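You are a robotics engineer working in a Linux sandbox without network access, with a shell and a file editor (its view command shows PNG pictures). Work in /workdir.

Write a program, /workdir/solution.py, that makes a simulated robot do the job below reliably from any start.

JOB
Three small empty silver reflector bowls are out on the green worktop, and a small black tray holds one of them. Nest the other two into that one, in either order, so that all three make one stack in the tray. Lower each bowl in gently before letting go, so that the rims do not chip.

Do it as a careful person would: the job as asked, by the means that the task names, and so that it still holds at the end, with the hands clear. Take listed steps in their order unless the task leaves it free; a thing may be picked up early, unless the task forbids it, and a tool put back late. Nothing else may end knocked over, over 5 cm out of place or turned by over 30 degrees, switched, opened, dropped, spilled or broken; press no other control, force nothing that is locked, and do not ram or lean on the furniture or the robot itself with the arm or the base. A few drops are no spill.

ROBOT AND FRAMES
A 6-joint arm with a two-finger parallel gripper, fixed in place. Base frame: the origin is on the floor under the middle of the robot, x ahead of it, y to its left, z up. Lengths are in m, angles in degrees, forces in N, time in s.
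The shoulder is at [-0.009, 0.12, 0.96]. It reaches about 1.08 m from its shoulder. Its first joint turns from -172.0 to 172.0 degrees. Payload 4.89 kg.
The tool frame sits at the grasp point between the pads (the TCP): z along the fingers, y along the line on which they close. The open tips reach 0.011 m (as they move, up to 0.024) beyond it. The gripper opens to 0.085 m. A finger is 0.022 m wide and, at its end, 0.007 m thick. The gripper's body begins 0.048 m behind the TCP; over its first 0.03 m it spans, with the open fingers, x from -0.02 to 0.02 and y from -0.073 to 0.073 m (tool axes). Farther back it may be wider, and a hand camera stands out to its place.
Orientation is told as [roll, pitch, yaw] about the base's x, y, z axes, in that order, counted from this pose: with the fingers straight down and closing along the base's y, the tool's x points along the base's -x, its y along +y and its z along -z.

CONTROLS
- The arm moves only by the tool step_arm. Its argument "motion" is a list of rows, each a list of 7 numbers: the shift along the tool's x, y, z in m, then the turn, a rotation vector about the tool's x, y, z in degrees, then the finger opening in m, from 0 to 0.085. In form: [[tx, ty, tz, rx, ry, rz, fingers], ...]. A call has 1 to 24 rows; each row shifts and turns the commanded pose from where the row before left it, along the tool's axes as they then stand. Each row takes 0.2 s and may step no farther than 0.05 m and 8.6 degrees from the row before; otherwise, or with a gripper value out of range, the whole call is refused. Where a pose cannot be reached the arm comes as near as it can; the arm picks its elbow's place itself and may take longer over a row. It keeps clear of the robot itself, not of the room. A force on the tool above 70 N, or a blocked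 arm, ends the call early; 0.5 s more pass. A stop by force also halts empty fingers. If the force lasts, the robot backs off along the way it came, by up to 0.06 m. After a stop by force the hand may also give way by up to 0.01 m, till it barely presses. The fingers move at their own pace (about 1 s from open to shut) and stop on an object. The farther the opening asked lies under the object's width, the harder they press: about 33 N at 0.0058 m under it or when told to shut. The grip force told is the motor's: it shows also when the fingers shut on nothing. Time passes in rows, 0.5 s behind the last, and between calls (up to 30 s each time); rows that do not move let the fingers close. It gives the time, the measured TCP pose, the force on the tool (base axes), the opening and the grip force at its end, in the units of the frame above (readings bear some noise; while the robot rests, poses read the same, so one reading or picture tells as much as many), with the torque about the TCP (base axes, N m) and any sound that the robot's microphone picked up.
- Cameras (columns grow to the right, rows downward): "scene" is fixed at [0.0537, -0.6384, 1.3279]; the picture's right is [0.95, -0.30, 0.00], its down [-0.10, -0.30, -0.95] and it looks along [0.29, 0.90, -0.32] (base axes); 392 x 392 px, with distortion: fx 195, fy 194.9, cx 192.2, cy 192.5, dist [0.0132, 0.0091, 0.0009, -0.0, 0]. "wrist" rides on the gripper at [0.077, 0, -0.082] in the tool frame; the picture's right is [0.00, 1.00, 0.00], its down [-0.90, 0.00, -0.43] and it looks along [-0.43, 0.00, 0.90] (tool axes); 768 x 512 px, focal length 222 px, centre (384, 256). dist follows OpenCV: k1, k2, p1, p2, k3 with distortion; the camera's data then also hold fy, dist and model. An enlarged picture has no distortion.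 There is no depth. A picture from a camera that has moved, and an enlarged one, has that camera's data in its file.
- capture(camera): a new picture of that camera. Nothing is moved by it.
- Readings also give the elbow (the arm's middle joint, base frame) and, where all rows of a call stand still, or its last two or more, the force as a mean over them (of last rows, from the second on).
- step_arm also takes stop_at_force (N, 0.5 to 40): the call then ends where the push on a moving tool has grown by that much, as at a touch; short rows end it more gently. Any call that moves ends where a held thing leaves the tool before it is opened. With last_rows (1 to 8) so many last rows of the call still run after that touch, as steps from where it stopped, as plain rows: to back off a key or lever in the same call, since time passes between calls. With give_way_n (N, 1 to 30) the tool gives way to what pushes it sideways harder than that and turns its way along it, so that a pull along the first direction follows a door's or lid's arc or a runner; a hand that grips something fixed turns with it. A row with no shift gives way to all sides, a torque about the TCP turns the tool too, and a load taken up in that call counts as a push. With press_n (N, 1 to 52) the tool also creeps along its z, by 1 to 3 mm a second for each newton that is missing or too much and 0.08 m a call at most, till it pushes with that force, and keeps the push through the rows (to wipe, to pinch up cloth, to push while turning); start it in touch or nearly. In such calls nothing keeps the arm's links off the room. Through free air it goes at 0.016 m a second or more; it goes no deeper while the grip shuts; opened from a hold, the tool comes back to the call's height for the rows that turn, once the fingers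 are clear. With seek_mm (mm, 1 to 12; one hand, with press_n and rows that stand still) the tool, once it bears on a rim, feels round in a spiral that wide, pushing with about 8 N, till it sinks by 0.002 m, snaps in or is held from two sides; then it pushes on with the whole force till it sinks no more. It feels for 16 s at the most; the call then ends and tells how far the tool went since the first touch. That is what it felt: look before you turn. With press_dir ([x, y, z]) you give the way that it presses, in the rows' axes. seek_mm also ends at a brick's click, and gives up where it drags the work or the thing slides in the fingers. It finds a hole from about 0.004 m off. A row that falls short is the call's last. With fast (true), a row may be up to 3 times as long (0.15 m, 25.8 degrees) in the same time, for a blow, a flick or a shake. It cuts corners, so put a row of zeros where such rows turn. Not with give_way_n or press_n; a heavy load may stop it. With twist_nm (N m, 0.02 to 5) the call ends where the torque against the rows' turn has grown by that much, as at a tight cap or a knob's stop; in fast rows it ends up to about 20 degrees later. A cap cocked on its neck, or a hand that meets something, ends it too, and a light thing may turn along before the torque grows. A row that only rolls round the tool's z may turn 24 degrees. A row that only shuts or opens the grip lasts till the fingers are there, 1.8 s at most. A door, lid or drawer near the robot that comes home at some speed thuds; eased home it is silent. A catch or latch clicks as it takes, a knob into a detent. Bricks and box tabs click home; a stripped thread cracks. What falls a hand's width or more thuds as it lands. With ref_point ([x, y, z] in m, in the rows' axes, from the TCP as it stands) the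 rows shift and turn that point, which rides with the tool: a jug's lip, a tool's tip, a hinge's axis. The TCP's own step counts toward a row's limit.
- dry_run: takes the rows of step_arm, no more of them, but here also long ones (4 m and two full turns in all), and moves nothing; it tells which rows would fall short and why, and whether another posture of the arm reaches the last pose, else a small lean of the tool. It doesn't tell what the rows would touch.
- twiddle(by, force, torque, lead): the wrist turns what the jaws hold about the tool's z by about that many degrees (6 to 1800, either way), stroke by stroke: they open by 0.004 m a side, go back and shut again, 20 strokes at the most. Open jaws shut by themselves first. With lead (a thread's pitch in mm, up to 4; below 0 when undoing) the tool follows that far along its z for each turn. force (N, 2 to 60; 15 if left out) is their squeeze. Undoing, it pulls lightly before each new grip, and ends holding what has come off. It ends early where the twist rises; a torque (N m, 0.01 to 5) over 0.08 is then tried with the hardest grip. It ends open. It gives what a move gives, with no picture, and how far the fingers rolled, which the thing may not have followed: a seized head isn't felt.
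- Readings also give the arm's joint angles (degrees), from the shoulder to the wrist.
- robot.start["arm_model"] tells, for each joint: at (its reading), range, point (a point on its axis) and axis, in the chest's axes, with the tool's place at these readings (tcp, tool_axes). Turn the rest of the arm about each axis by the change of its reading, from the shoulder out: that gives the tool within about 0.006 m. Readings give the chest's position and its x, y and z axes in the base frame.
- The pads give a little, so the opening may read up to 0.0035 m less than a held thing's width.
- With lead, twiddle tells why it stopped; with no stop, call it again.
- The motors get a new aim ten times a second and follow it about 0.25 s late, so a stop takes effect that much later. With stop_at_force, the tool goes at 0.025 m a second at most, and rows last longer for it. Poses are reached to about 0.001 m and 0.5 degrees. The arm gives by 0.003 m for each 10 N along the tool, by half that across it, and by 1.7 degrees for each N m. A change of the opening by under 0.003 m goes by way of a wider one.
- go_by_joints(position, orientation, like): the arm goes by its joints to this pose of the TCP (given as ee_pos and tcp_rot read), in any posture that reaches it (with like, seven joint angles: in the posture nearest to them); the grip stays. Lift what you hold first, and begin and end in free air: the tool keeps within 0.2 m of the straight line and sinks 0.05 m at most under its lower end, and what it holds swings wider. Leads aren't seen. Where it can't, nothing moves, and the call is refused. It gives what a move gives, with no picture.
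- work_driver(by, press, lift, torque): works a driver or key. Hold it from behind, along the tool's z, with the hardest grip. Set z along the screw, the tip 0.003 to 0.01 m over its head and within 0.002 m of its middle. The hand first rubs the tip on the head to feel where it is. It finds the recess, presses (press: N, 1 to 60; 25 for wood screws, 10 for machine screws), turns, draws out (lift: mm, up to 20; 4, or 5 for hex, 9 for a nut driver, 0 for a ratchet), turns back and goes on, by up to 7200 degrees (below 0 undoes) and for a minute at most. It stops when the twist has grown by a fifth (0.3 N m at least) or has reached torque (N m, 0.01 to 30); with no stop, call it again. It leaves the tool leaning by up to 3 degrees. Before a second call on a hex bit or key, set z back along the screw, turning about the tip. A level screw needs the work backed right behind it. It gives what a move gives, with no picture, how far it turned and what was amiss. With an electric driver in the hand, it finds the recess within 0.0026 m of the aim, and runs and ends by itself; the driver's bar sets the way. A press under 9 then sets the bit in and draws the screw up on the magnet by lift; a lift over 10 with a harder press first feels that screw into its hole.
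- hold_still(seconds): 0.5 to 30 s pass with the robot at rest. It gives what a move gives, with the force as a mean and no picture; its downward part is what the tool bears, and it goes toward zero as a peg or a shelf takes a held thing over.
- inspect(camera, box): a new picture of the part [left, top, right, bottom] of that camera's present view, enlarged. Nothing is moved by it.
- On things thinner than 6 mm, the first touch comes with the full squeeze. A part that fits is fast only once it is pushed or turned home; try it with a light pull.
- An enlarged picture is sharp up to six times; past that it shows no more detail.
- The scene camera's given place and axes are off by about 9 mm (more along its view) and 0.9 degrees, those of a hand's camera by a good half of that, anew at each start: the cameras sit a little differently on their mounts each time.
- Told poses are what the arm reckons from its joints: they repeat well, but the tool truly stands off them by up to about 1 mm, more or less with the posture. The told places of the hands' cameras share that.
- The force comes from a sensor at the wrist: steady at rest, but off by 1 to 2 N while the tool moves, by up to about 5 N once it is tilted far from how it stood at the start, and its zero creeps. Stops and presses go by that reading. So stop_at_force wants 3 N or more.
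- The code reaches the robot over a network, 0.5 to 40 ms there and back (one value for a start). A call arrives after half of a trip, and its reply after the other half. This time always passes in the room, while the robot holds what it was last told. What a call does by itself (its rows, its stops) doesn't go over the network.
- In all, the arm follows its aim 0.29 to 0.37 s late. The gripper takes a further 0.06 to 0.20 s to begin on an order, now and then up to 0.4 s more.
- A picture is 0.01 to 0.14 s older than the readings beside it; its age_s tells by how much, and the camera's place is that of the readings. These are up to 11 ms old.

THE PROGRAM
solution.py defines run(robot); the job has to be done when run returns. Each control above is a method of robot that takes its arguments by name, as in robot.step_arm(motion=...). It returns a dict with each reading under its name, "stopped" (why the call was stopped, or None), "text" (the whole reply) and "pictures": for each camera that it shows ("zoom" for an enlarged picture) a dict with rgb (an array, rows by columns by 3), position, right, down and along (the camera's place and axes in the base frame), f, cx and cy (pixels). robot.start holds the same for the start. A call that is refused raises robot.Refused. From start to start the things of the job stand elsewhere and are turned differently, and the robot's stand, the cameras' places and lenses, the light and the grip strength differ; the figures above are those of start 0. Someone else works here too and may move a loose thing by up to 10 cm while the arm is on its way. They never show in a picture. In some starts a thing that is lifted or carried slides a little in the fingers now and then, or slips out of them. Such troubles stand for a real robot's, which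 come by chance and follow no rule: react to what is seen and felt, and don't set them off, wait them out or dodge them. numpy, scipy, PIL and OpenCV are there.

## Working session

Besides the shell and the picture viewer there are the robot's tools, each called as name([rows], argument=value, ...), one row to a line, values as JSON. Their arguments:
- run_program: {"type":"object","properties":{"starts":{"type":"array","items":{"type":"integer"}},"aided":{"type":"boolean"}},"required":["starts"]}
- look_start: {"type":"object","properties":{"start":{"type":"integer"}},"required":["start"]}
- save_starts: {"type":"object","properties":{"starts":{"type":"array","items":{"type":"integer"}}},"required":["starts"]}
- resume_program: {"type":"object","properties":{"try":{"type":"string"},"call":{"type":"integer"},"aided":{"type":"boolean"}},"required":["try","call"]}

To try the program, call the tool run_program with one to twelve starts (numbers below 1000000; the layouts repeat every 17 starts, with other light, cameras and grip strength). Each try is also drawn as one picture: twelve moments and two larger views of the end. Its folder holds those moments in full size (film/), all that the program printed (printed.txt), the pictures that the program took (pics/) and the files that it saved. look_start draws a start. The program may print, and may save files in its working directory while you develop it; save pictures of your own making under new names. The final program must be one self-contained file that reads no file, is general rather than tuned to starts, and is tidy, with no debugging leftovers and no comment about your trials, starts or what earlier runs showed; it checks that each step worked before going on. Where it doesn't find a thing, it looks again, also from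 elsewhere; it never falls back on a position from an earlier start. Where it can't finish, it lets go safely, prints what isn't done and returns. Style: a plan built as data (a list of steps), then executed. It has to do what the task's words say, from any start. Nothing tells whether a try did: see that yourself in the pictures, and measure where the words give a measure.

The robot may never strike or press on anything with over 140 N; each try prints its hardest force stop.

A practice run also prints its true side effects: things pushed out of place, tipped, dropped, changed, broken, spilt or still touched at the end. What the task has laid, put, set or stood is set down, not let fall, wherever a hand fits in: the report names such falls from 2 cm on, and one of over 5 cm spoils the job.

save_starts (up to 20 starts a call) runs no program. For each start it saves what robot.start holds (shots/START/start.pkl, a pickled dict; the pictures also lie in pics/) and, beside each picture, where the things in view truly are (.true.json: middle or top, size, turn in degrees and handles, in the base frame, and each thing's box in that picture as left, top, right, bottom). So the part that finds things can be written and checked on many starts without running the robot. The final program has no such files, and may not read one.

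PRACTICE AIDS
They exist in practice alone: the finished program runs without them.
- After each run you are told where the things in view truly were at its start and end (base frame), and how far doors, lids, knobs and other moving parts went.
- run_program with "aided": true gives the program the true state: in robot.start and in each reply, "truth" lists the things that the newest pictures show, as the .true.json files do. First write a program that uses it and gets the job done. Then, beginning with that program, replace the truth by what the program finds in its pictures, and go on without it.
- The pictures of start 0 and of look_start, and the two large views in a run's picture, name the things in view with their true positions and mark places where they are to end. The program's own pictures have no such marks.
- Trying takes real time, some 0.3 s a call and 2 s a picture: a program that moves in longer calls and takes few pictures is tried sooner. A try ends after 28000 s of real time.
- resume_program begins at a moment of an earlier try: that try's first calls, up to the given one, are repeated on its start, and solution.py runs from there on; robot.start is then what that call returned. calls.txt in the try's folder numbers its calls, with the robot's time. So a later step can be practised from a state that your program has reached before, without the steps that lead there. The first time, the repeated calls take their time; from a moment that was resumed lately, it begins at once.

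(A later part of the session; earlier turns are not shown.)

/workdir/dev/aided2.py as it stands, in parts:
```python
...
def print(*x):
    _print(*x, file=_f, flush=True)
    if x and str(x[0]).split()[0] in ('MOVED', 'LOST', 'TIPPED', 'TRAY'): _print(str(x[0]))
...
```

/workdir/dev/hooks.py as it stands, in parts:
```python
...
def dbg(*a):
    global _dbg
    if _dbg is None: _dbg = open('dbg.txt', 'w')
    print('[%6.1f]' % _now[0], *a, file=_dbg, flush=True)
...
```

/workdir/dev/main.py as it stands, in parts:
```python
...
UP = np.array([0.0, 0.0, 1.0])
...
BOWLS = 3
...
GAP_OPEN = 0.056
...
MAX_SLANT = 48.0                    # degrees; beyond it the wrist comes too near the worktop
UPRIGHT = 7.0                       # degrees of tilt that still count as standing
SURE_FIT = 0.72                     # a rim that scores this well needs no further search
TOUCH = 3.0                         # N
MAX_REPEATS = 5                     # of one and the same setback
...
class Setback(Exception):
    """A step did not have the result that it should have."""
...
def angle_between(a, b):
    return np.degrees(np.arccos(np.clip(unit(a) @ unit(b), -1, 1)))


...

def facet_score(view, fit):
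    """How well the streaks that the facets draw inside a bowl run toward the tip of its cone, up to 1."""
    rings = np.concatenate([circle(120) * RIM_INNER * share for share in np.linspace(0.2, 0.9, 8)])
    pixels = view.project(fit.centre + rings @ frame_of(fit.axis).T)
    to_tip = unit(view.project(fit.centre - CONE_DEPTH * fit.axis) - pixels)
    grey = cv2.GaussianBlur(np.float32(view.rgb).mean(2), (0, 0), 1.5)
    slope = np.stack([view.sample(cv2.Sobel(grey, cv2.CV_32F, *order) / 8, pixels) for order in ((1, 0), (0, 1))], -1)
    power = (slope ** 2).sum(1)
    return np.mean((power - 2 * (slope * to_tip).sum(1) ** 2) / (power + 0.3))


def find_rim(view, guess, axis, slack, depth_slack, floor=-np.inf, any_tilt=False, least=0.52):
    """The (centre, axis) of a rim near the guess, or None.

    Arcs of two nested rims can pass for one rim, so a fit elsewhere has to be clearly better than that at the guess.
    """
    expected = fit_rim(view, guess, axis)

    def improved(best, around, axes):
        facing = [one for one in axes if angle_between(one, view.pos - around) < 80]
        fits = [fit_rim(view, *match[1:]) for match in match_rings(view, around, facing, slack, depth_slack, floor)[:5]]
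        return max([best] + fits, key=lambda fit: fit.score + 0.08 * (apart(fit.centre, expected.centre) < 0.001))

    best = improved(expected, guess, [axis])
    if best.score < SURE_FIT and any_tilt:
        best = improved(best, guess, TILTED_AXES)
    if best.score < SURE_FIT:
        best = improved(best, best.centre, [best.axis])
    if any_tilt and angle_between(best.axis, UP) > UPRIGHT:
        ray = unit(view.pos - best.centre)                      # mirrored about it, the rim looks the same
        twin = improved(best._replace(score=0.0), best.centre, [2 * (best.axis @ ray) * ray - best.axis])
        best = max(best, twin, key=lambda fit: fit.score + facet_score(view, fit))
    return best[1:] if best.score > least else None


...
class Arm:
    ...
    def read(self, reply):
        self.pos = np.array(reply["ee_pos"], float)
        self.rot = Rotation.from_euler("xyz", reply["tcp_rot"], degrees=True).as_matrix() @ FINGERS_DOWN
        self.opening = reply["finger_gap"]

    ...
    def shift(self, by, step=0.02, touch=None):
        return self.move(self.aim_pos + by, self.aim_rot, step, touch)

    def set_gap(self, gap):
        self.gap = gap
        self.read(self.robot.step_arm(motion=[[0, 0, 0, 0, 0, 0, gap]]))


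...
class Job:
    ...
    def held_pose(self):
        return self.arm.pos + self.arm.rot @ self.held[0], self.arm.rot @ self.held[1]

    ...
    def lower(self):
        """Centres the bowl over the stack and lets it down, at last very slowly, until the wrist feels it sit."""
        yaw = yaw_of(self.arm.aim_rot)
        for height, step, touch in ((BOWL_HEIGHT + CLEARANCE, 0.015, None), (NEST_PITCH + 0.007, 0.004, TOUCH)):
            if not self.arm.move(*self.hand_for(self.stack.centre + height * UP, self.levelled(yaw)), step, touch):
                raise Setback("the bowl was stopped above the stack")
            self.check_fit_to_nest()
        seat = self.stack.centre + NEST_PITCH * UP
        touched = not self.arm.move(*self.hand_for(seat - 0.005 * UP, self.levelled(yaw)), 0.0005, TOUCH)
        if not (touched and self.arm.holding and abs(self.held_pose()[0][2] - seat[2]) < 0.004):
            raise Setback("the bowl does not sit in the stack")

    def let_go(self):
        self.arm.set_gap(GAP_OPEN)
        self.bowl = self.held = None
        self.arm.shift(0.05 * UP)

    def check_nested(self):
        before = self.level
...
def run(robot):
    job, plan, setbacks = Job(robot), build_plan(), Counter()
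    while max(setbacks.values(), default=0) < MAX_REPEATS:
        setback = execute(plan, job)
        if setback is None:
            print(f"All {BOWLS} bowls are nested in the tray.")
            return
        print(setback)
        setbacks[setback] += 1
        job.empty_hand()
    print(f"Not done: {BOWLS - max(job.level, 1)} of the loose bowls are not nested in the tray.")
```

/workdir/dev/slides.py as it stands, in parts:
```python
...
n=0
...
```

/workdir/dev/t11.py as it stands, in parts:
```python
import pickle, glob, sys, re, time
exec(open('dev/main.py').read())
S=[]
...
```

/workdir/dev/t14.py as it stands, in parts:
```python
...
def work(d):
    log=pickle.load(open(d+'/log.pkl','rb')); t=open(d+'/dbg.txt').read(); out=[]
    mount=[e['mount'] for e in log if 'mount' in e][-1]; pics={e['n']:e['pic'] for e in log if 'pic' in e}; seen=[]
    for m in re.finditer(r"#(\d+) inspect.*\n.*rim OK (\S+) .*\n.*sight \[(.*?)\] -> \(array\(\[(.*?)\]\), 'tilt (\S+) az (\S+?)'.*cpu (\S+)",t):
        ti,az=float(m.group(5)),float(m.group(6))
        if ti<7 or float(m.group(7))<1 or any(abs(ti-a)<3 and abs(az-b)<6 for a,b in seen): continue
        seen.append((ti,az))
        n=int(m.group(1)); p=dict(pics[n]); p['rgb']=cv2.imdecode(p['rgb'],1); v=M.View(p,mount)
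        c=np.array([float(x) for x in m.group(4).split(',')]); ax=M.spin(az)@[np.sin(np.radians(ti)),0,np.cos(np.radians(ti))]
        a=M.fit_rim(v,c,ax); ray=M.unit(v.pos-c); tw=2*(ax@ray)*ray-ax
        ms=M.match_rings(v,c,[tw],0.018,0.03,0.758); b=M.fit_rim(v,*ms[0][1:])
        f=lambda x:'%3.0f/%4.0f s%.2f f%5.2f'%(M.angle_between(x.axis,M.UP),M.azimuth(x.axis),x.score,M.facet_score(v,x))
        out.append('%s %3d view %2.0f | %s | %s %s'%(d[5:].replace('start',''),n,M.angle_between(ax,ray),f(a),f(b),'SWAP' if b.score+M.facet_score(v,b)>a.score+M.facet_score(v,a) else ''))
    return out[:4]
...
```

View /workdir/runs/017_start500160/film.png

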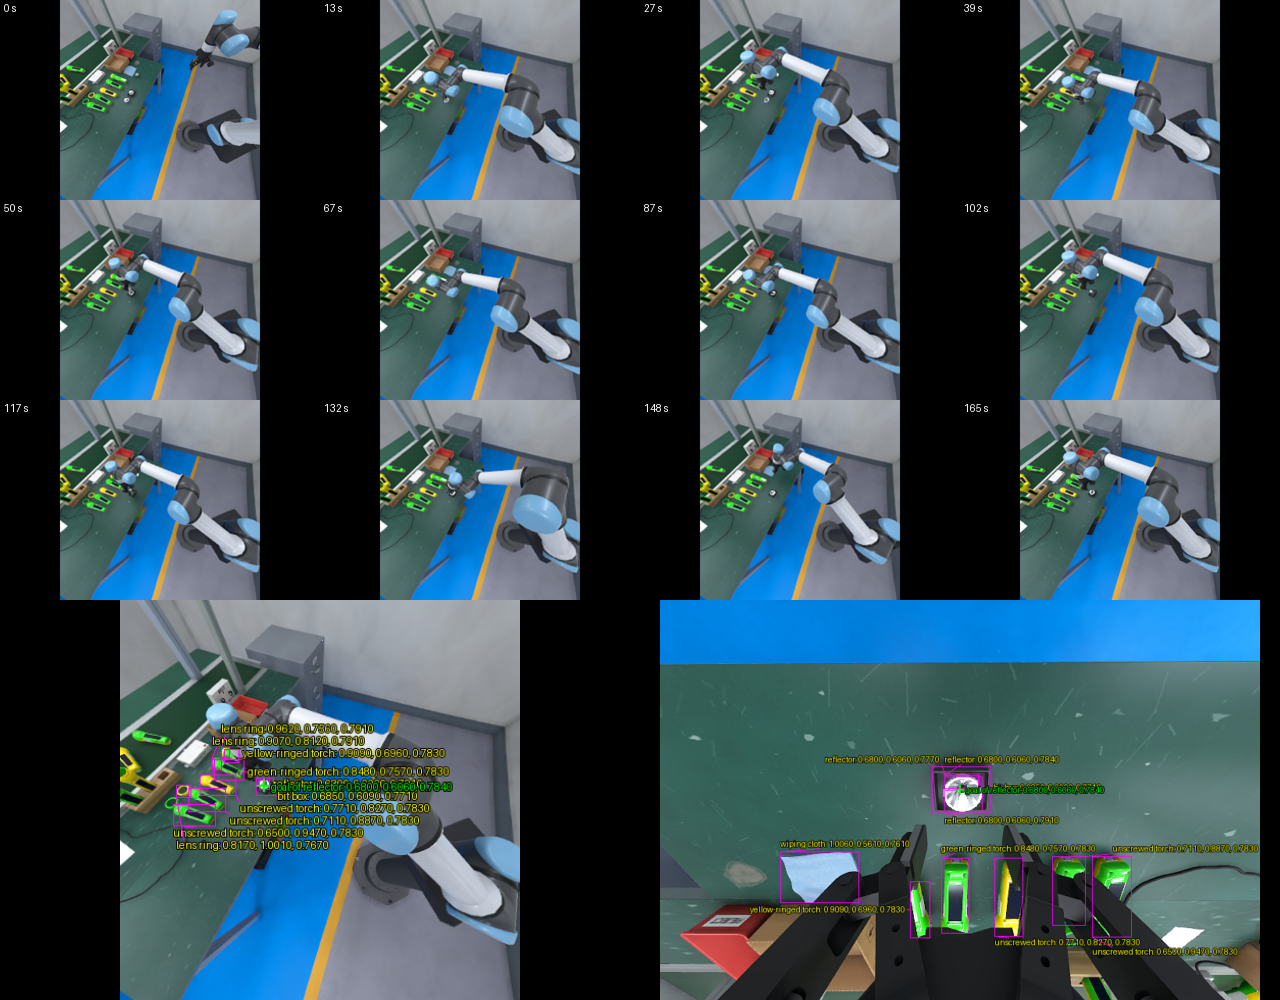

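```bash
cd /workdir && grep -v "^ *rim \|inspect\|capture" runs/017_start500160/dbg.txt | cut -c1-210 | sed -n 30,200p
```

```text
[  27.2]    #23 step 11  [0.6861, 0.6137, 0.9095] [-0.1, 0.0, 44.4] F [0.1, 0.1, 0.7] gap 0.0563 0.0  
[  27.2]       rim OK 0.9 [0.34, 0.9]
[  27.2]   sight [0.6915 0.6177 0.785 ] -> (array([0.6857, 0.6146, 0.7894]), 'tilt 0.1 az -87', True) cpu 0.2
[  27.2]   LEVEL 1 rise 0.4 tilt 0.1
[  27.2] STEP find bowl 2
[  29.8]    #26 step 4  [0.6222, 0.6833, 0.9094] [-0.1, 0.0, 50.6] F [0.2, 0.2, 0.5] gap 0.0563 0.0  
[  29.8]       rim OK 0.88 [0.31, 0.88]
[  29.8]   sight [0.6265 0.6844 0.785 ] -> (array([0.6219, 0.6798, 0.7848]), 'tilt 0.1 az -81', False) cpu 0.2
[  29.8] STEP make sure that bowl 2 is not upside down
[  29.8] STEP set the fingers round bowl 2
[  29.8]   GRASP swivel -60 lean 0 cpu 0.1
[  33.4]    #29 step 9  [0.6236, 0.6785, 0.876] [-0.2, 0.1, -9.7] F [0.2, 0.3, 0.3] gap 0.0563 0.2  
[  34.6]    #30 step 3  [0.6231, 0.6783, 0.8357] [-0.2, 0.1, -9.7] F [-0.1, -0.3, 0.7] gap 0.0563 0.0  
[  34.6]       rim OK 0.89 [0.89, 0.89]
[  34.6]   sight [0.6219 0.6798 0.7848] -> (array([0.6222, 0.6797, 0.7848]), 'tilt 0.1 az 1', False) cpu 0.2
[  37.0]    #32 step 8 4.0 [0.6215, 0.6807, 0.8021] [-0.2, 0.1, -9.7] F [-0.2, 0.4, 0.1] gap 0.0563 0.2  
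[  37.0]       rim OK 0.91 [0.91, 0.91]
[  37.0]   sight [0.6222 0.6797 0.7848] -> (array([0.622 , 0.6799, 0.7844]), 'tilt 0.1 az 12', False) cpu 0.2
[  37.0] STEP grip bowl 2
[  39.0]    #34 step 1  [0.6215, 0.6807, 0.8023] [-0.2, 0.1, -9.7] F [0.0, 0.2, 0.1] gap 0.0451 14.1  
[  39.0]       rim OK 0.89 [0.89, 0.89]
[  39.0]   sight [0.6215 0.6806 0.7853] -> (array([0.622 , 0.6809, 0.7843]), 'tilt 0.7 az 99', False) cpu 0.2
[  39.0]   HELD [-0.5  0.3  1. ] tilt 0.7 inhand 0.6
[  39.0] STEP lift bowl 2
[  40.8]    #36 step 5  [0.6222, 0.6804, 0.8417] [-0.2, 0.1, -9.7] F [0.4, 0.1, -0.2] gap 0.0451 14.5  
[  40.8]       rim OK 0.86 [0.86, 0.85]
[  40.8]   sight [0.6227 0.6806 0.8237] -> (array([0.6225, 0.6798, 0.8239]), 'tilt 0.8 az 100', False) cpu 0.2
[  40.8]   HELD [-0.4 -0.5  0.8] tilt 0.8 inhand 0.6
[  40.8] STEP carry bowl 2 to the tray
[  43.2]    #38 step 8  [0.6852, 0.6146, 0.8413] [0.4, 0.3, 44.2] F [-0.7, 0.6, 0.7] gap 0.0445 12.1  
[  44.4]    #39 step 3  [0.7053, 0.6346, 0.8412] [0.4, 0.3, 44.2] F [0.0, -0.5, 0.5] gap 0.0445 11.8  
[  44.4]       rim OK 0.86 [0.86, 0.85]
[  44.4]   sight [0.7057 0.6346 0.8234] -> (array([0.7051, 0.6351, 0.8234]), 'tilt 0.4 az 140', True) cpu 0.2
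[  44.4]   HELD [-0.3  0.3  0.9] tilt 0.4 inhand 0.9
[  44.4]       rim OK 0.87 [0.87, 0.87]
[  44.4]   sight [0.6857 0.6146 0.7894] -> (array([0.6856, 0.6148, 0.7889]), 'tilt 0.2 az 36', True) cpu 0.2
[  44.4] STEP lower bowl 2 into the stack
[  44.4] INJECT slip_near 2 0.029 az 346
[  46.0]    #42 step 3  [0.7143, 0.6064, 0.8416] [0.4, 0.3, 44.2] F [0.1, 1.0, 0.5] gap 0.0442 11.8  
[  47.2]    #43 step 1  [0.7143, 0.6065, 0.8416] [0.4, 0.3, 44.2] F [-0.3, 0.6, 0.5] gap 0.0605 0.1  
[  48.4]    #44 step 1  [0.7143, 0.6065, 0.8417] [0.4, 0.3, 44.2] F [-0.1, 0.4, 0.5] gap 0.0403 0.0  
[  48.4] SETBACK slipped
[  49.6]    #45 step 1  [0.7142, 0.6065, 0.8416] [0.4, 0.3, 44.2] F [-0.2, 0.5, 0.4] gap 0.0563 0.1  
[  50.8]    #46 step 3  [0.7138, 0.6065, 0.8691] [0.4, 0.3, 44.2] F [-0.2, 0.2, 0.4] gap 0.0563 0.0  
[  50.8] STEP count the bowls in the tray
[  52.0]    #47 step 3  [0.6865, 0.6142, 0.9098] [-0.1, 0.0, 44.2] F [0.2, 0.2, 0.5] gap 0.0563 0.0  
[  52.0]       rim OK 0.85 [0.21, 0.85]
[  52.0]   sight [0.6886 0.6208 0.785 ] -> (array([0.6818, 0.616 , 0.7891]), 'tilt 0.3 az -30', True) cpu 0.3
[  52.0]   LEVEL 1 rise 0.1 tilt 0.3
[  52.0] STEP find bowl 2
[  53.3]    #50 step 2  [0.7152, 0.6061, 0.9097] [0.0, 0.1, 42.7] F [-0.3, 0.3, 0.3] gap 0.0563 0.1  
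[  53.3]       rim OK 0.88 [0.18, 0.3, 0.88, 0.54, 0.53, 0.49, 0.47, 0.82]
[  53.3]   sight [0.7231 0.625  0.785 ] -> (array([0.7186, 0.6211, 0.8021]), 'tilt 38.9 az 92', False) cpu 6.4
[  53.3] STEP make sure that bowl 2 is not upside down
[  53.3] STEP set the fingers round bowl 2
[  53.3]   GRASP swivel 21 lean 20 cpu 0.1
[  61.9]    #53 step 7  [0.7029, 0.6273, 0.8509] [-20.3, -1.2, 64.8] F [-0.1, -0.9, 0.7] gap 0.0563 0.1  
[  61.9]       rim OK 0.82 [0.82, 0.82]
[  61.9]   sight [0.7186 0.6211 0.8021] -> (array([0.7185, 0.621 , 0.802 ]), 'tilt 38.9 az 92', False) cpu 0.2
[  64.3]    #55 step 8 4.0 [0.7127, 0.6237, 0.8174] [-20.3, -1.2, 64.7] F [0.0, -0.6, 1.3] gap 0.0563 0.0  
[  64.3]       rim OK 0.78 [0.56, 0.78]
[  64.3]   sight [0.7185 0.621  0.802 ] -> (array([0.7169, 0.6198, 0.8017]), 'tilt 37.9 az 96', False) cpu 0.2
[  65.5]    #57 step 2 4.0 [0.7122, 0.6218, 0.8174] [-20.3, -1.2, 64.7] F [-0.3, -0.3, 1.1] gap 0.0563 0.2  
[  65.5]       rim OK 0.71 [0.21, 0.29, 0.71]
[  65.5]   sight [0.7169 0.6198 0.8017] -> (array([0.7139, 0.6146, 0.8024]), 'tilt 37.8 az 96', False) cpu 0.3
[  67.0]    #59 step 3 4.0 [0.7087, 0.617, 0.8184] [-20.3, -1.2, 64.7] F [-0.5, -0.9, 0.4] gap 0.0563 0.1  
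[  67.0]       rim NO 0.37 [0.3, 0.37, 0.35]
[  67.0]   sight [0.7139 0.6146 0.8024] -> None cpu 0.2
[  67.0] SETBACK the bowl is no longer there
[  68.6]    #61 step 4  [0.7083, 0.6169, 0.8691] [-20.3, -1.2, 64.7] F [-0.5, -1.4, 0.0] gap 0.0563 0.0  
[  68.6] STEP count the bowls in the tray
[  70.6]    #62 step 7  [0.6832, 0.615, 0.9096] [0.0, 0.1, 44.8] F [0.3, 0.2, 0.2] gap 0.0563 0.1  
[  70.6]       rim OK 0.75 [0.14, 0.75]
[  70.6]   sight [0.6818 0.607  0.785 ] -> (array([0.6739, 0.6016, 0.7891]), 'tilt 0.2 az -68', True) cpu 0.3
[  70.6]   LEVEL 1 rise 0.1 tilt 0.2
[  70.6] STEP find bowl 2
[  72.1]    #65 step 3  [0.7018, 0.6016, 0.9079] [0.0, -7.8, 43.1] F [0.1, -0.4, -0.1] gap 0.0563 0.1  
[  72.1]       rim OK 0.68 [0.17, 0.26, 0.52, 0.51, 0.54, 0.41, 0.41, 0.68, 0.62]
[  72.1]   sight [0.7169 0.6176 0.785 ] -> (array([0.7109, 0.6137, 0.7975]), 'tilt 39.7 az 102', False) cpu 6.1
[  72.1] STEP make sure that bowl 2 is not upside down
[  72.1] STEP set the fingers round bowl 2
[  72.1]   GRASP swivel 47 lean 14 cpu 0.1
[  81.2]    #68 step 11  [0.7043, 0.6159, 0.8877] [-8.7, 10.8, 89.6] F [-0.7, -0.4, 1.0] gap 0.0563 0.0  
[  82.4]    #69 step 3  [0.704, 0.6156, 0.8481] [-8.7, 10.8, 89.5] F [-0.6, -0.3, 0.9] gap 0.0563 0.1  
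[  82.4]       rim OK 0.88 [0.66, 0.88]
[  82.4]   sight [0.7109 0.6137 0.7975] -> (array([0.7099, 0.6115, 0.801 ]), 'tilt 37.8 az 102', False) cpu 0.2
[  84.8]    #71 step 8 4.0 [0.7069, 0.6143, 0.8177] [-8.7, 10.8, 89.5] F [-0.7, 0.1, 1.0] gap 0.0563 0.0  
[  84.8]       rim OK 0.8 [0.8, 0.8]
[  84.8]   sight [0.7099 0.6115 0.801 ] -> (array([0.7099, 0.6116, 0.8008]), 'tilt 37.8 az 102', False) cpu 0.2
[  84.8] STEP grip bowl 2
[  86.8]    #73 step 1  [0.7068, 0.6143, 0.8178] [-8.7, 10.8, 89.5] F [-0.4, -0.2, 1.1] gap 0.0451 14.1  
[  86.8]       rim OK 0.72 [0.72, 0.72, 0.72]
[  86.8]   sight [0.7093 0.6111 0.8013] -> (array([0.7093, 0.6113, 0.8009]), 'tilt 38.0 az 101', False) cpu 0.3
[  86.8]   HELD [-0.2  0.1  0.3] tilt 38.0 inhand 26.4
[  86.8] STEP lift bowl 2
[  88.3]    #75 step 3  [0.7073, 0.6144, 0.8399] [-8.7, 10.8, 89.5] F [-0.6, -0.4, 0.3] gap 0.0451 14.6  
[  88.3]       rim OK 0.81 [0.81, 0.81]
[  88.3]   sight [0.7098 0.6114 0.823 ] -> (array([0.7095, 0.6113, 0.8233]), 'tilt 38.0 az 101', False) cpu 0.2
[  88.3]   HELD [-0.1  0.3  0. ] tilt 38.0 inhand 26.5
[  88.3] STEP carry bowl 2 to the tray
[  91.0]    #77 step 13  [0.6809, 0.6024, 0.8392] [-3.4, -14.5, 59.7] F [0.2, -0.5, 0.3] gap 0.0365 0.1 stopped in row 10: the held thing left the tool; the commanded pose is 
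[  91.0] SETBACK the arm was stopped on its way
[  92.0]    #78 step 1  [0.681, 0.6025, 0.8391] [-3.4, -14.5, 59.7] F [0.7, -0.3, -0.1] gap 0.057 0.0  
[  93.2]    #79 step 3  [0.6812, 0.6026, 0.8695] [-3.4, -14.5, 59.7] F [-0.1, -0.4, -0.9] gap 0.057 0.2  
[  93.2] STEP count the bowls in the tray
[  95.0]    #80 step 6  [0.6733, 0.602, 0.9107] [-0.3, 0.0, 44.6] F [0.2, -0.1, 0.7] gap 0.057 0.0  
[  95.0]       rim OK 0.73 [0.38, 0.38, 0.57, 0.52, 0.52, 0.48, 0.5, 0.66, 0.73]
[  95.0]   sight [0.6919 0.6166 0.785 ] -> (array([0.6894, 0.6148, 0.7956]), 'tilt 85.1 az -137', True) cpu 6.3
[  95.0]   LEVEL 1 rise 0.1 tilt 0.2
[  95.0] STEP find bowl 2
[ 102.4]    #83 step 2  [0.6831, 0.606, 0.9105] [-0.3, 0.0, 44.6] F [-0.3, -0.2, 0.3] gap 0.057 0.0  
[ 102.4]       rim OK 0.7 [0.33, 0.38, 0.55, 0.45, 0.51, 0.52, 0.49, 0.66, 0.7]
[ 102.4]   sight [0.6927 0.6178 0.785 ] -> (array([0.687 , 0.6135, 0.8048]), 'tilt 31.5 az 46', True) cpu 6.4
[ 102.4] STEP make sure that bowl 2 is not upside down
[ 102.4] STEP set the fingers round bowl 2
[ 102.4]   GRASP swivel 0 lean 4 cpu 0.2
[ 110.2]    #86 step 3  [0.6866, 0.6145, 0.8567] [-1.0, 3.5, 44.6] F [-0.6, 0.1, 1.0] gap 0.057 0.1  
[ 110.2]       rim OK 0.85 [0.64, 0.85]
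[ 110.2]   sight [0.687  0.6135 0.8048] -> (array([0.6906, 0.6158, 0.7963]), 'tilt 31.5 az 42', True) cpu 0.2
[ 111.5]    #88 step 2  [0.6913, 0.6172, 0.8567] [-1.0, 3.5, 44.6] F [-0.5, 0.0, 0.8] gap 0.057 0.1  
[ 111.5]       rim OK 0.87 [0.87, 0.87]
[ 111.5]   sight [0.6906 0.6158 0.7963] -> (array([0.6906, 0.616 , 0.7964]), 'tilt 31.5 az 42', True) cpu 0.2
[ 114.2]    #90 step 10 4.0 [0.6923, 0.6172, 0.8138] [-1.0, 3.5, 44.6] F [-0.4, 0.3, 1.0] gap 0.057 0.0  
[ 114.2]       rim OK 0.72 [0.72, 0.72]
[ 114.2]   sight [0.6906 0.616  0.7964] -> (array([0.6907, 0.6159, 0.7962]), 'tilt 31.5 az 42', False) cpu 0.1
[ 114.2] STEP grip bowl 2
[ 115.6]    #92 step 1  [0.6923, 0.6172, 0.8139] [-1.0, 3.5, 44.6] F [-0.3, 0.4, 0.9] gap 0.0435 8.5  
[ 115.6]       rim OK 0.63 [0.39, 0.63, 0.63]
[ 115.6]   sight [0.6918 0.6163 0.7969] -> (array([0.6907, 0.6154, 0.7962]), 'tilt 31.8 az 41', True) cpu 0.2
[ 115.6]   HELD [1.3 0.2 0.8] tilt 31.8 inhand 28.4
[ 115.6] STEP lift bowl 2
[ 117.2]    #94 step 4  [0.692, 0.6167, 0.8403] [-1.0, 3.5, 44.6] F [-0.5, 0.1, 0.0] gap 0.0435 7.9  
[ 117.2]       rim OK 0.72 [0.72, 0.72]
[ 117.2]   sight [0.6904 0.6149 0.8226] -> (array([0.6904, 0.6149, 0.8224]), 'tilt 31.8 az 41', True) cpu 0.2
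[ 117.2]   HELD [1.3 0.2 1. ] tilt 31.8 inhand 28.4
[ 117.2] STEP carry bowl 2 to the tray
[ 119.2]    #96 step 6  [0.6681, 0.597, 0.8399] [-3.5, -28.3, 45.4] F [0.6, -0.9, -0.5] gap 0.0435 8.8  
[ 120.4]    #97 step 3  [0.6875, 0.6169, 0.8394] [-3.5, -28.3, 45.4] F [0.3, -1.2, -0.6] gap 0.0435 9.1  
[ 120.4]       rim OK 0.85 [0.85, 0.85]
[ 120.4]   sight [0.6933 0.6215 0.8229] -> (array([0.6938, 0.6217, 0.8233]), 'tilt 0.3 az 176', False) cpu 0.2
[ 120.4]   HELD [0.8 0.  0.9] tilt 0.3 inhand 28.3
[ 120.4]       rim OK 0.87 [0.87, 0.87]
[ 120.4]   sight [0.6739 0.6016 0.7891] -> (array([0.6734, 0.602 , 0.789 ]), 'tilt 0.1 az -75', True) cpu 0.2
[ 120.4] STEP lower bowl 2 into the stack
[ 122.0]    #100 step 3  [0.6676, 0.5972, 0.8391] [-3.5, -28.3, 45.4] F [0.9, -0.8, -0.4] gap 0.0435 8.2  
[ 122.0]       rim OK 0.85 [0.85, 0.85]
[ 122.0]   sight [0.6739 0.602  0.823 ] -> (array([0.6738, 0.6023, 0.8231]), 'tilt 0.2 az 166', True) cpu 0.2
[ 122.0]   HELD [0.6 0.2 0.9] tilt 0.2 inhand 28.3
[ 124.2]    #102 step 7 3.0 [0.6665, 0.5973, 0.8194] [-3.5, -28.3, 45.4] F [0.5, -1.1, -0.5] gap 0.0435 8.1  
[ 124.2]       rim OK 0.85 [0.85, 0.85]
[ 124.2]   sight [0.6727 0.6024 0.8034] -> (array([0.6726, 0.6023, 0.803 ]), 'tilt 0.3 az 167', True) cpu 0.2
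[ 124.2]   HELD [0.8 0.3 1.2] tilt 0.3 inhand 28.3
[ 129.0]    #104 step 24 3.0 [0.6676, 0.5968, 0.8125] [-3.5, -28.3, 45.4] F [0.5, -1.0, 0.4] gap 0.0435 8.4 stopped in row 21: the force on the tool changed by as much as was ask 
[ 129.0]   SEAT [ 0.4 -0.2  0.2]
[ 129.0] STEP let go of bowl 2
[ 130.2]    #105 step 1  [0.6676, 0.5969, 0.8125] [-3.5, -28.3, 45.4] F [0.5, -0.8, -0.1] gap 0.056 0.1  
[ 131.6]    #106 step 4  [0.6674, 0.5969, 0.8621] [-3.5, -28.3, 45.4] F [0.4, -0.7, -0.6] gap 0.056 0.1  
[ 131.6] STEP check that bowl 2 is nested
[ 133.4]    #107 step 6  [0.6732, 0.6024, 0.9091] [-0.1, 0.1, 44.6] F [0.2, 0.1, 0.3] gap 0.056 0.1  
[ 133.4]       rim OK 0.86 [0.41, 0.86]
[ 133.4]   sight [0.6794 0.608  0.785 ] -> (array([0.6741, 0.6016, 0.7963]), 'tilt 0.2 az -107', True) cpu 0.2
[ 133.4]   LEVEL 2 rise 7.3 tilt 0.2
[ 133.4] STEP find bowl 3
[ 134.7]    #110 step 2  [0.6897, 0.6151, 0.9098] [-0.1, 0.1, 44.6] F [-0.5, -0.2, 0.8] gap 0.056 0.1  
[ 134.7]       rim OK 0.82 [0.27, 0.82]
[ 134.7]   sight [0.6804 0.6088 0.785 ] -> (array([0.6741, 0.6017, 0.7961]), 'tilt 0.2 az -55', True) cpu 0.2
[ 134.7]       rim NO 0.33 [0.27, 0.33, 0.29, 0.28, 0.28, 0.3, 0.28, 0.33]
[ 134.7]   sight [0.8244 0.7348 0.785 ] -> None cpu 3.5
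[ 140.5]    #114 step 7  [0.8671, 0.4858, 0.9042] [-0.3, -15.8, 31.0] F [-0.1, -0.3, 0.1] gap 0.056 0.1  
[ 140.5]       rim OK 0.91 [0.49, 0.91]
[ 140.5]   sight [0.8965 0.5004 0.785 ] -> (array([0.8951, 0.4987, 0.7848]), 'tilt 0.0 az -87', False) cpu 0.2
```

```bash
cd /workdir && grep -v "^ *rim \|inspect\|capture" runs/017_start500160/dbg.txt | cut -c1-230 | sed -n 200,260p | grep -v "rim OK"; grep -l "left the tool" runs/*/dbg.txt; grep -h "left the tool" runs/*/dbg.txt | cut -c1-260; cat dev/slides.py
```

```text
[ 140.5]   sight [0.8965 0.5004 0.785 ] -> (array([0.8951, 0.4987, 0.7848]), 'tilt 0.0 az -87', False) cpu 0.2
[ 140.5] STEP make sure that bowl 3 is not upside down
[ 140.5] STEP set the fingers round bowl 3
[ 140.5]   GRASP swivel 15 lean 21 cpu 0.1
[ 142.2]    #117 step 4  [0.8909, 0.4951, 0.8349] [0.0, -20.7, 46.1] F [0.6, -1.2, 0.3] gap 0.056 0.2  
[ 142.2]   sight [0.8951 0.4987 0.7848] -> (array([0.895 , 0.4988, 0.7846]), 'tilt 0.0 az -7', False) cpu 0.2
[ 144.6]    #119 step 8 4.0 [0.8911, 0.4938, 0.801] [0.0, -20.7, 46.1] F [0.2, -0.4, -0.2] gap 0.056 0.0  
[ 144.6]   sight [0.895  0.4988 0.7846] -> (array([0.8946, 0.4989, 0.7846]), 'tilt 0.1 az 14', False) cpu 0.1
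[ 144.6] STEP grip bowl 3
[ 146.5]    #121 step 1  [0.8911, 0.4938, 0.801] [0.0, -20.7, 46.1] F [0.1, -0.1, 0.1] gap 0.0445 11.6  
[ 146.5]   sight [0.8953 0.4981 0.7851] -> (array([0.8949, 0.4986, 0.7846]), 'tilt 0.2 az 67', False) cpu 0.2
[ 146.5]   HELD [0.1 0.6 0.4] tilt 0.2 inhand 20.9
[ 146.5] STEP lift bowl 3
[ 148.3]    #123 step 5  [0.8914, 0.4939, 0.8461] [0.0, -20.7, 46.1] F [0.4, -0.5, -0.8] gap 0.0445 11.9  
[ 148.3]   sight [0.8952 0.4987 0.8297] -> (array([0.8953, 0.4985, 0.8296]), 'tilt 0.2 az 65', False) cpu 0.2
[ 148.3]   HELD [0.2 0.4 0.6] tilt 0.2 inhand 20.9
[ 148.3] STEP carry bowl 3 to the tray
[ 151.9]    #125 step 14  [0.6696, 0.5964, 0.8472] [0.1, -20.9, 44.6] F [0.6, -0.7, -0.3] gap 0.0429 7.5  
[ 153.1]    #126 step 3  [0.6897, 0.6171, 0.8466] [0.0, -21.0, 44.6] F [0.5, -1.2, 0.0] gap 0.0429 8.5  
[ 153.1]   sight [0.6938 0.6216 0.8301] -> (array([0.6924, 0.6195, 0.8313]), 'tilt 2.1 az 77', False) cpu 0.3
[ 153.1]   HELD [ 2.1 -0.2 -1.5] tilt 2.1 inhand 22.8
[ 153.1]   sight [0.6741 0.6016 0.7963] -> (array([0.674 , 0.6021, 0.7961]), 'tilt 0.1 az 16', True) cpu 0.2
[ 153.1] STEP lower bowl 3 into the stack
[ 154.8]    #129 step 3  [0.6712, 0.5994, 0.8458] [1.3, -22.4, 44.1] F [1.3, -0.9, 0.0] gap 0.0429 9.0  
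[ 154.8]   sight [0.6739 0.6023 0.8306] -> (array([0.6738, 0.6016, 0.8307]), 'tilt 0.4 az 37', False) cpu 0.3
[ 154.8]   HELD [ 2.6 -0.6 -1.8] tilt 0.4 inhand 22.8
[ 157.1]    #131 step 7 3.0 [0.6714, 0.5997, 0.825] [1.3, -22.4, 44.2] F [-0.1, -0.8, 0.4] gap 0.0429 8.3  
[ 157.1]   sight [0.674  0.6019 0.8099] -> (array([0.674 , 0.6018, 0.8098]), 'tilt 0.4 az 43', True) cpu 0.3
[ 157.1]   HELD [ 2.7 -0.7 -1.7] tilt 0.4 inhand 22.9
[ 160.3]    #133 step 24 3.0 [0.6709, 0.6001, 0.8209] [1.3, -22.4, 44.1] F [0.7, -0.6, 0.1] gap 0.0429 7.9 stopped in row 12: the force on the tool changed by as much as was ask 
[ 160.3]   SEAT [-0.5  0.1  2.7]
[ 160.3] STEP let go of bowl 3
[ 161.5]    #134 step 1  [0.672, 0.5999, 0.8209] [1.3, -22.4, 44.2] F [0.4, -0.4, 0.0] gap 0.0563 0.2  
[ 162.9]    #135 step 4  [0.6717, 0.5997, 0.8713] [1.3, -22.4, 44.2] F [0.2, -0.5, -0.5] gap 0.0563 0.1  
[ 162.9] STEP check that bowl 3 is nested
[ 164.5]    #136 step 5  [0.674, 0.6015, 0.9101] [0.0, -0.3, 44.4] F [0.1, 0.5, 0.7] gap 0.0563 0.0  
[ 164.5]   sight [0.689  0.6141 0.785 ] -> (array([0.6789, 0.6058, 0.8023]), 'tilt 2.2 az 150', True) cpu 0.2
[ 164.5]   LEVEL 3 rise 13.3 tilt 2.2
[ 164.5] STEP take the hand away
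runs/016_start500148/dbg.txt
runs/017_start500160/dbg.txt
[ 133.5]    #105 step 3  [0.6521, 0.5993, 0.8387] [-14.2, 13.9, 54.9] F [0.4, -0.2, -0.3] gap 0.0396 0.1 stopped in row 3: the held thing left the tool; the commanded pose is  
[  91.0]    #77 step 13  [0.6809, 0.6024, 0.8392] [-3.4, -14.5, 59.7] F [0.2, -0.5, 0.3] gap 0.0365 0.1 stopped in row 10: the held thing left the tool; the commanded pose is 
import glob,re,sys,numpy as np
n=0
for f in sorted(glob.glob(sys.argv[1]+'/dbg.txt')):
    prev=None; step=''
    for l in open(f):
        if 'STEP' in l:
            step=l.split('STEP')[1].strip()
            if step.startswith('grip'): prev=None; n+=1
        m=re.search(r'HELD \[(.*?)\] tilt \S+ inhand (\S+)',l)
        if m:
            h=np.array([float(v) for v in m.group(1).split()]+[float(m.group(2))])
            if prev is not None and (np.linalg.norm(h[:3]-prev[:3])>1.3 or abs(h[3]-prev[3])>1.5): print(f.split('/')[1], step, (h-prev).round(1))
            prev=h
print(n,'grips')
```

```bash
cd /workdir && python3 - <<'E'
import glob,re,numpy as np
z=[]
for f in sorted(glob.glob('runs/01[5-7]*/dbg.txt')+glob.glob('runs/00[7-9]*/dbg.txt')):
    t=open(f).read()
    for m in re.finditer(r'HELD \[([^\]]*?)\] tilt \S+ inhand (\S+)\n[^\n]*\n[^\n]*SEAT \[(.*?)\]',t):
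        s=[float(v) for v in m.group(3).split()]
        z.append((s[2],float(m.group(2)),m.group(1),f.split('/')[1]))
z.sort()
print(len(z), np.percentile([a[0] for a in z],[0,5,25,50,75,95,100]))
for a in z[:4]+z[-12:]: print(a)
E
python3 dev/slides.py 'runs/01[5-7]*'; python3 dev/slides.py 'runs/00[7-9]*'; grep -B12 -A3 "left the tool" runs/016_start500148/dbg.txt | cut -c1-220
```

```text
45 [-1.5 -1.3 -0.8 -0.4 -0.2  0.5  2.7]
(-1.5, 6.8, '0.3 0.2 0.5', '017_start500154')
(-1.4, 14.1, '-1.1  0.1 -0.1', '016_start500149')
(-1.3, 0.3, '-0.8  0.1  0.6', '016_start500142')
(-1.3, 0.6, '1.4 0.4 0.6', '017_start500157')
(-0.2, 0.2, ' 0.8 -0.6 -0.1', '017_start500156')
(-0.1, 0.2, ' 0.2 -0.5  1.4', '016_start500143')
(-0.1, 7.5, ' 4.5 -0.7 -3.2', '017_start500156')
(0.0, 35.0, '-0.3  0.2 -0.3', '016_start500142')
(0.2, 0.1, ' 0.3 -0.1 -0.2', '017_start500152')
(0.2, 0.2, '-0.4  0.1 -0.9', '016_start500140')
(0.2, 0.9, '0.2 0.2 0.2', '017_start500155')
(0.2, 28.3, '0.8 0.3 1.2', '017_start500160')
(0.5, 14.3, '-0.8  0.4  0.8', '017_start500157')
(0.5, 27.1, '-2.9  0.1  0.2', '016_start500138')
(0.8, 14.3, ' 1.  -0.5  0.6', '017_start500150')
(2.7, 22.9, ' 2.7 -0.7 -1.7', '017_start500160')
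015_start500131 carry bowl 3 to the tray [ 2.3 -0.3 -0.6 -1.4]
015_start500135 carry bowl 2 to the tray [ 0.5  0.4 -3.4  1.7]
015_start500135 lower bowl 2 into the stack [ 4.4  0.4 -3.   3.8]
015_start500135 lower bowl 2 into the stack [ 5.2  0.  -4.   2.1]
015_start500135 carry bowl 3 to the tray [ 1.   0.  -2.  -2.1]
016_start500138 carry bowl 2 to the tray [-4.4  0.6 -0.2  1. ]
016_start500146 lift bowl 2 [ 1.2  0.  -1.7  2.8]
016_start500147 lift bowl 2 [-7.9  0.9  7.5 -2.5]
017_start500160 carry bowl 3 to the tray [ 1.9 -0.6 -2.1  1.9]
104 grips
008_start108 carry bowl 2 to the tray [ 1.3 -0.3 -0.1  0.3]
009_start121 carry bowl 3 to the tray [ 2.2 -0.1 -1.4 -3.4]
009_start121 carry bowl 3 to the tray [-0.9 -0.4  1.   1.8]
009_start125 lift bowl 2 [-4.7 -1.6  6.   2.1]
009_start125 carry bowl 2 to the tray [ 5.9 -0.7 -9.4  1.4]
009_start125 lower bowl 2 into the stack [ 0.2 -0.1 -1.2  3.2]
63 grips
[ 128.0]   sight [0.6535 0.5931 0.8124] -> (array([0.6534, 0.5936, 0.8121]), 'tilt 28.2 az 161', False) cpu 0.2
[ 130.6]    #101 step 8 4.0 [0.652, 0.5994, 0.8277] [-14.2, 13.8, 54.9] F [0.6, -0.1, 0.3] gap 0.0568 0.1  
[ 130.6]    #102 inspect [326, 247, 450, 367]
[ 130.6]       rim OK 0.75 [0.75, 0.75]
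[ 130.6]   sight [0.6534 0.5936 0.8121] -> (array([0.6527, 0.5938, 0.8118]), 'tilt 30.9 az 179', True) cpu 0.2
[ 130.6] STEP grip bowl 3
[ 132.1]    #103 step 1  [0.6522, 0.5991, 0.8289] [-14.3, 13.8, 54.9] F [0.4, -0.4, 1.6] gap 0.0423 8.1  
[ 132.1]    #104 inspect [316, 234, 465, 377]
[ 132.1]       rim OK 0.7 [0.63, 0.69, 0.7]
[ 132.1]   sight [0.6534 0.5935 0.8129] -> (array([0.6528, 0.5926, 0.8127]), 'tilt 31.3 az -167', True) cpu 0.3
[ 132.1]   HELD [1.  0.1 0.4] tilt 31.3 inhand 36.9
[ 132.1] STEP lift bowl 3
[ 133.5]    #105 step 3  [0.6521, 0.5993, 0.8387] [-14.2, 13.9, 54.9] F [0.4, -0.2, -0.3] gap 0.0396 0.1 stopped in row 3: the held thing left the tool; the commanded pose is  
[ 133.5] SETBACK the bowl did not come up
[ 134.8]    #106 step 1  [0.6521, 0.5992, 0.8392] [-14.3, 13.8, 54.9] F [0.5, -0.2, 0.1] gap 0.0564 0.1  
[ 136.1]    #107 step 3  [0.6521, 0.5991, 0.8702] [-14.3, 13.8, 54.9] F [0.4, -0.2, 0.0] gap 0.0564 0.0  
```

```bash
cd /workdir && ls runs/017_start500160; for d in runs/017_start5001*; do echo -n "$d "; grep -A8 "STEP grip" $d/dbg.txt | grep -m3 "sight" | sed 's/.*array(\[\(.*\)\]).*/(\1)/' | tr -d ' ' | tr '\n' ' '; echo; done
```

```text
calls.txt
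dbg.txt
film
film.png
log.pkl
pics
printed.txt
solution.py
runs/017_start500150 (0.4815,0.5041,0.7859) (0.38,0.8997,0.7862) 
runs/017_start500151 (0.5639,0.613,0.7851) (0.7879,0.3389,0.785) (0.728,0.3691,0.7851) 
runs/017_start500152 (0.4817,0.6011,0.7863) (0.8164,0.272,0.7861) 
runs/017_start500153 (0.911,0.4073,0.7852) (0.4339,0.7668,0.7852) (0.7226,0.4792,0.7856) 
runs/017_start500154 (0.6865,0.6659,0.7852) (0.5266,0.6221,0.7853) 
runs/017_start500155 (0.5689,0.5361,0.7857) (0.5573,0.5439,0.7858) (0.4457,0.8152,0.7858) 
runs/017_start500156 (0.6111,0.453,0.7869) (0.5681,0.6414,0.787) 
runs/017_start500157 (0.748,0.357,0.7863) (0.7316,0.4049,0.7808) (0.4709,0.8003,0.7867) 
runs/017_start500158 (0.7658,0.3836,0.7859) (0.7197,0.4744,0.7857) (0.4233,0.7145,0.7856) 
runs/017_start500159 (0.722,0.3614,0.7863) (0.4976,0.8229,0.7862) (0.4649,0.7574,0.7862) 
runs/017_start500160 (0.622,0.6809,0.7843) (0.7093,0.6113,0.8009) (0.6907,0.6154,0.7962) 
runs/017_start500161 (0.7775,0.4013,0.7865) (0.5,0.8247,0.7866) (0.4891,0.8296,0.7797) 
```

```bash
cd /workdir && cp dev/main.py dev/main_v3.py && python3 - <<'E'
p='dev/main.py'; s=open(p).read()
def rep(a,b):
    global s
    assert s.count(a)==1,(a,s.count(a)); s=s.replace(a,b)
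rep('''UPRIGHT = 7.0                       # degrees of tilt that still count as standing
''','''UPRIGHT = 7.0                       # degrees of tilt that still count as standing
TOPPLED = 62.0                      # degrees of tilt of a bowl on its side; more is unlikely
''')
rep('''def facet_score(view, fit):
    """How well the streaks that the facets draw inside a bowl run toward the tip of its cone, up to 1."""
''','''def likelihood(view, fit):
    """Adds to a fit's score how well the streaks of the bowl's facets run toward the tip of its cone."""
''')
rep('''    return np.mean((power - 2 * (slope * to_tip).sum(1) ** 2) / (power + 0.3))
''','''    streaks = np.mean((power - 2 * (slope * to_tip).sum(1) ** 2) / (power + 0.3))
    return fit.score + streaks - max(angle_between(fit.axis, UP) - TOPPLED, 0) / 100
''')
rep('''key=lambda fit: fit.score + facet_score(view, fit))''','''key=lambda fit: likelihood(view, fit))''')
rep('''abs(self.held_pose()[0][2] - seat[2]) < 0.004):''','''-0.004 < self.held_pose()[0][2] - seat[2] < 0.002):''')
rep('''        self.arm.set_gap(GAP_OPEN)
        self.bowl = self.held = None
        self.arm.shift(0.05 * UP)
''','''        self.arm.set_gap(GAP_OPEN)
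        self.bowl = self.held = None
        if self.arm.opening < GAP_OPEN - 0.004 or not self.arm.shift(0.05 * UP):
            raise Setback("the fingers do not come clear")
''')
rep('''    print(f"Not done: {BOWLS - max(job.level, 1)} of the loose bowls are not nested in the tray.")''',
'''    print(f"The job is not done: {job.level} of the {BOWLS} bowls are known to sit in the tray.")''')
open(p,'w').write(s)
t=open('dev/t14.py').read()
t=t.replace("M.facet_score(v,x)","M.likelihood(v,x)").replace("b.score+M.facet_score(v,b)>a.score+M.facet_score(v,a)","M.likelihood(v,b)>M.likelihood(v,a)")
open('dev/t14.py','w').write(t)
E
grep -n facet dev/hooks.py; python3 dev/t14.py 'runs/009*' 'runs/01[5-7]*' | cut -c1-120; awk 'length>120{print FILENAME": "FNR": "length}' dev/main.py; python3 -m pyflakes dev/main.py 2>&1 | head
```

```text
009_116  43 view 40 |  60/-165 s0.80 f 0.99 |  31/ -44 s0.73 f 0.68 
009_121  83 view 70 |  59/ 128 s0.62 f 0.75 |  82/ -57 s0.69 f 0.55 
009_122  48 view 73 |  58/ -13 s0.57 f 0.81 |  89/ 169 s0.55 f 0.41 
009_122 164 view 58 |  73/-156 s0.62 f 0.62 |  59/ -17 s0.72 f 0.96 SWAP
009_123 109 view 72 |  58/   3 s0.56 f 0.57 | 101/-151 s0.55 f 0.08 
009_125  43 view 77 |  58/ -26 s0.53 f 0.61 |  96/ 160 s0.52 f 0.09 
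015_500128  43 view 61 |  63/  27 s0.54 f 0.59 |  58/-148 s0.54 f 0.70 SWAP
015_500128  46 view 42 |  60/-148 s0.77 f 1.01 |  23/  17 s0.67 f 0.75 
015_500130 123 view 44 |  60/  92 s0.67 f 0.78 |  33/-116 s0.49 f 0.43 
015_500133  40 view 57 |  59/ 124 s0.67 f 0.73 |  58/ -78 s0.67 f 0.83 SWAP
015_500133  43 view 47 |  58/ -78 s0.65 f 0.82 |  43/ 139 s0.59 f 0.60 
016_500138  49 view 43 |  60/  94 s0.75 f 0.98 |  25/ -99 s0.70 f 0.79 
016_500142  85 view 44 |  60/ 145 s0.69 f 0.94 |  27/ -38 s0.66 f 0.73 
016_500144 109 view 57 |  58/-138 s0.57 f 0.56 |  58/  64 s0.56 f 0.63 SWAP
016_500144 317 view 57 |  58/  64 s0.55 f 0.63 |  58/-138 s0.57 f 0.57 
016_500146  46 view 37 |  57/-151 s0.74 f 0.73 |  20/ -11 s0.89 f 1.02 SWAP
016_500147  43 view 73 |  58/ -37 s0.61 f 0.80 |  87/ 151 s0.58 f 0.32 
016_500148  69 view 10 |  34/-117 s0.79 f 0.86 |  22/-149 s0.79 f 0.92 SWAP
016_500148  72 view 12 |  18/-162 s0.80 f 0.90 |  34/-117 s0.80 f 0.86 
016_500148  89 view 12 |  22/-164 s0.83 f 0.88 |  34/-115 s0.82 f 0.91 SWAP
016_500148 110 view  9 |  27/-153 s0.85 f 0.95 |  30/-113 s0.85 f 0.93 
017_500157  46 view 69 |  59/ 113 s0.75 f 0.88 |  80/ -83 s0.62 f 0.41 
017_500160  52 view 60 |  39/  92 s0.88 f 1.05 |  82/-105 s0.81 f 0.73 
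017_500160  67 view 61 |  40/ 101 s0.69 f 0.92 |  84/-103 s0.77 f 0.73 
017_500160  82 view 59 |  85/-137 s0.73 f 0.61 |  31/  42 s0.86 f 1.05 SWAP
017_500160  85 view 56 |  33/  45 s0.65 f 0.80 |  80/-136 s0.70 f 0.58 
017_500161  73 view 62 |  60/ 161 s0.82 f 0.99 |  69/ -46 s0.76 f 0.82 
dev/main.py: 314: 127
dev/main.py: 406: 122
dev/main.py: 509: 123
dev/main.py: 520: 122
dev/main.py: 541: 123
dev/main.py: 542: 129
python3.13: No module named pyflakes
```

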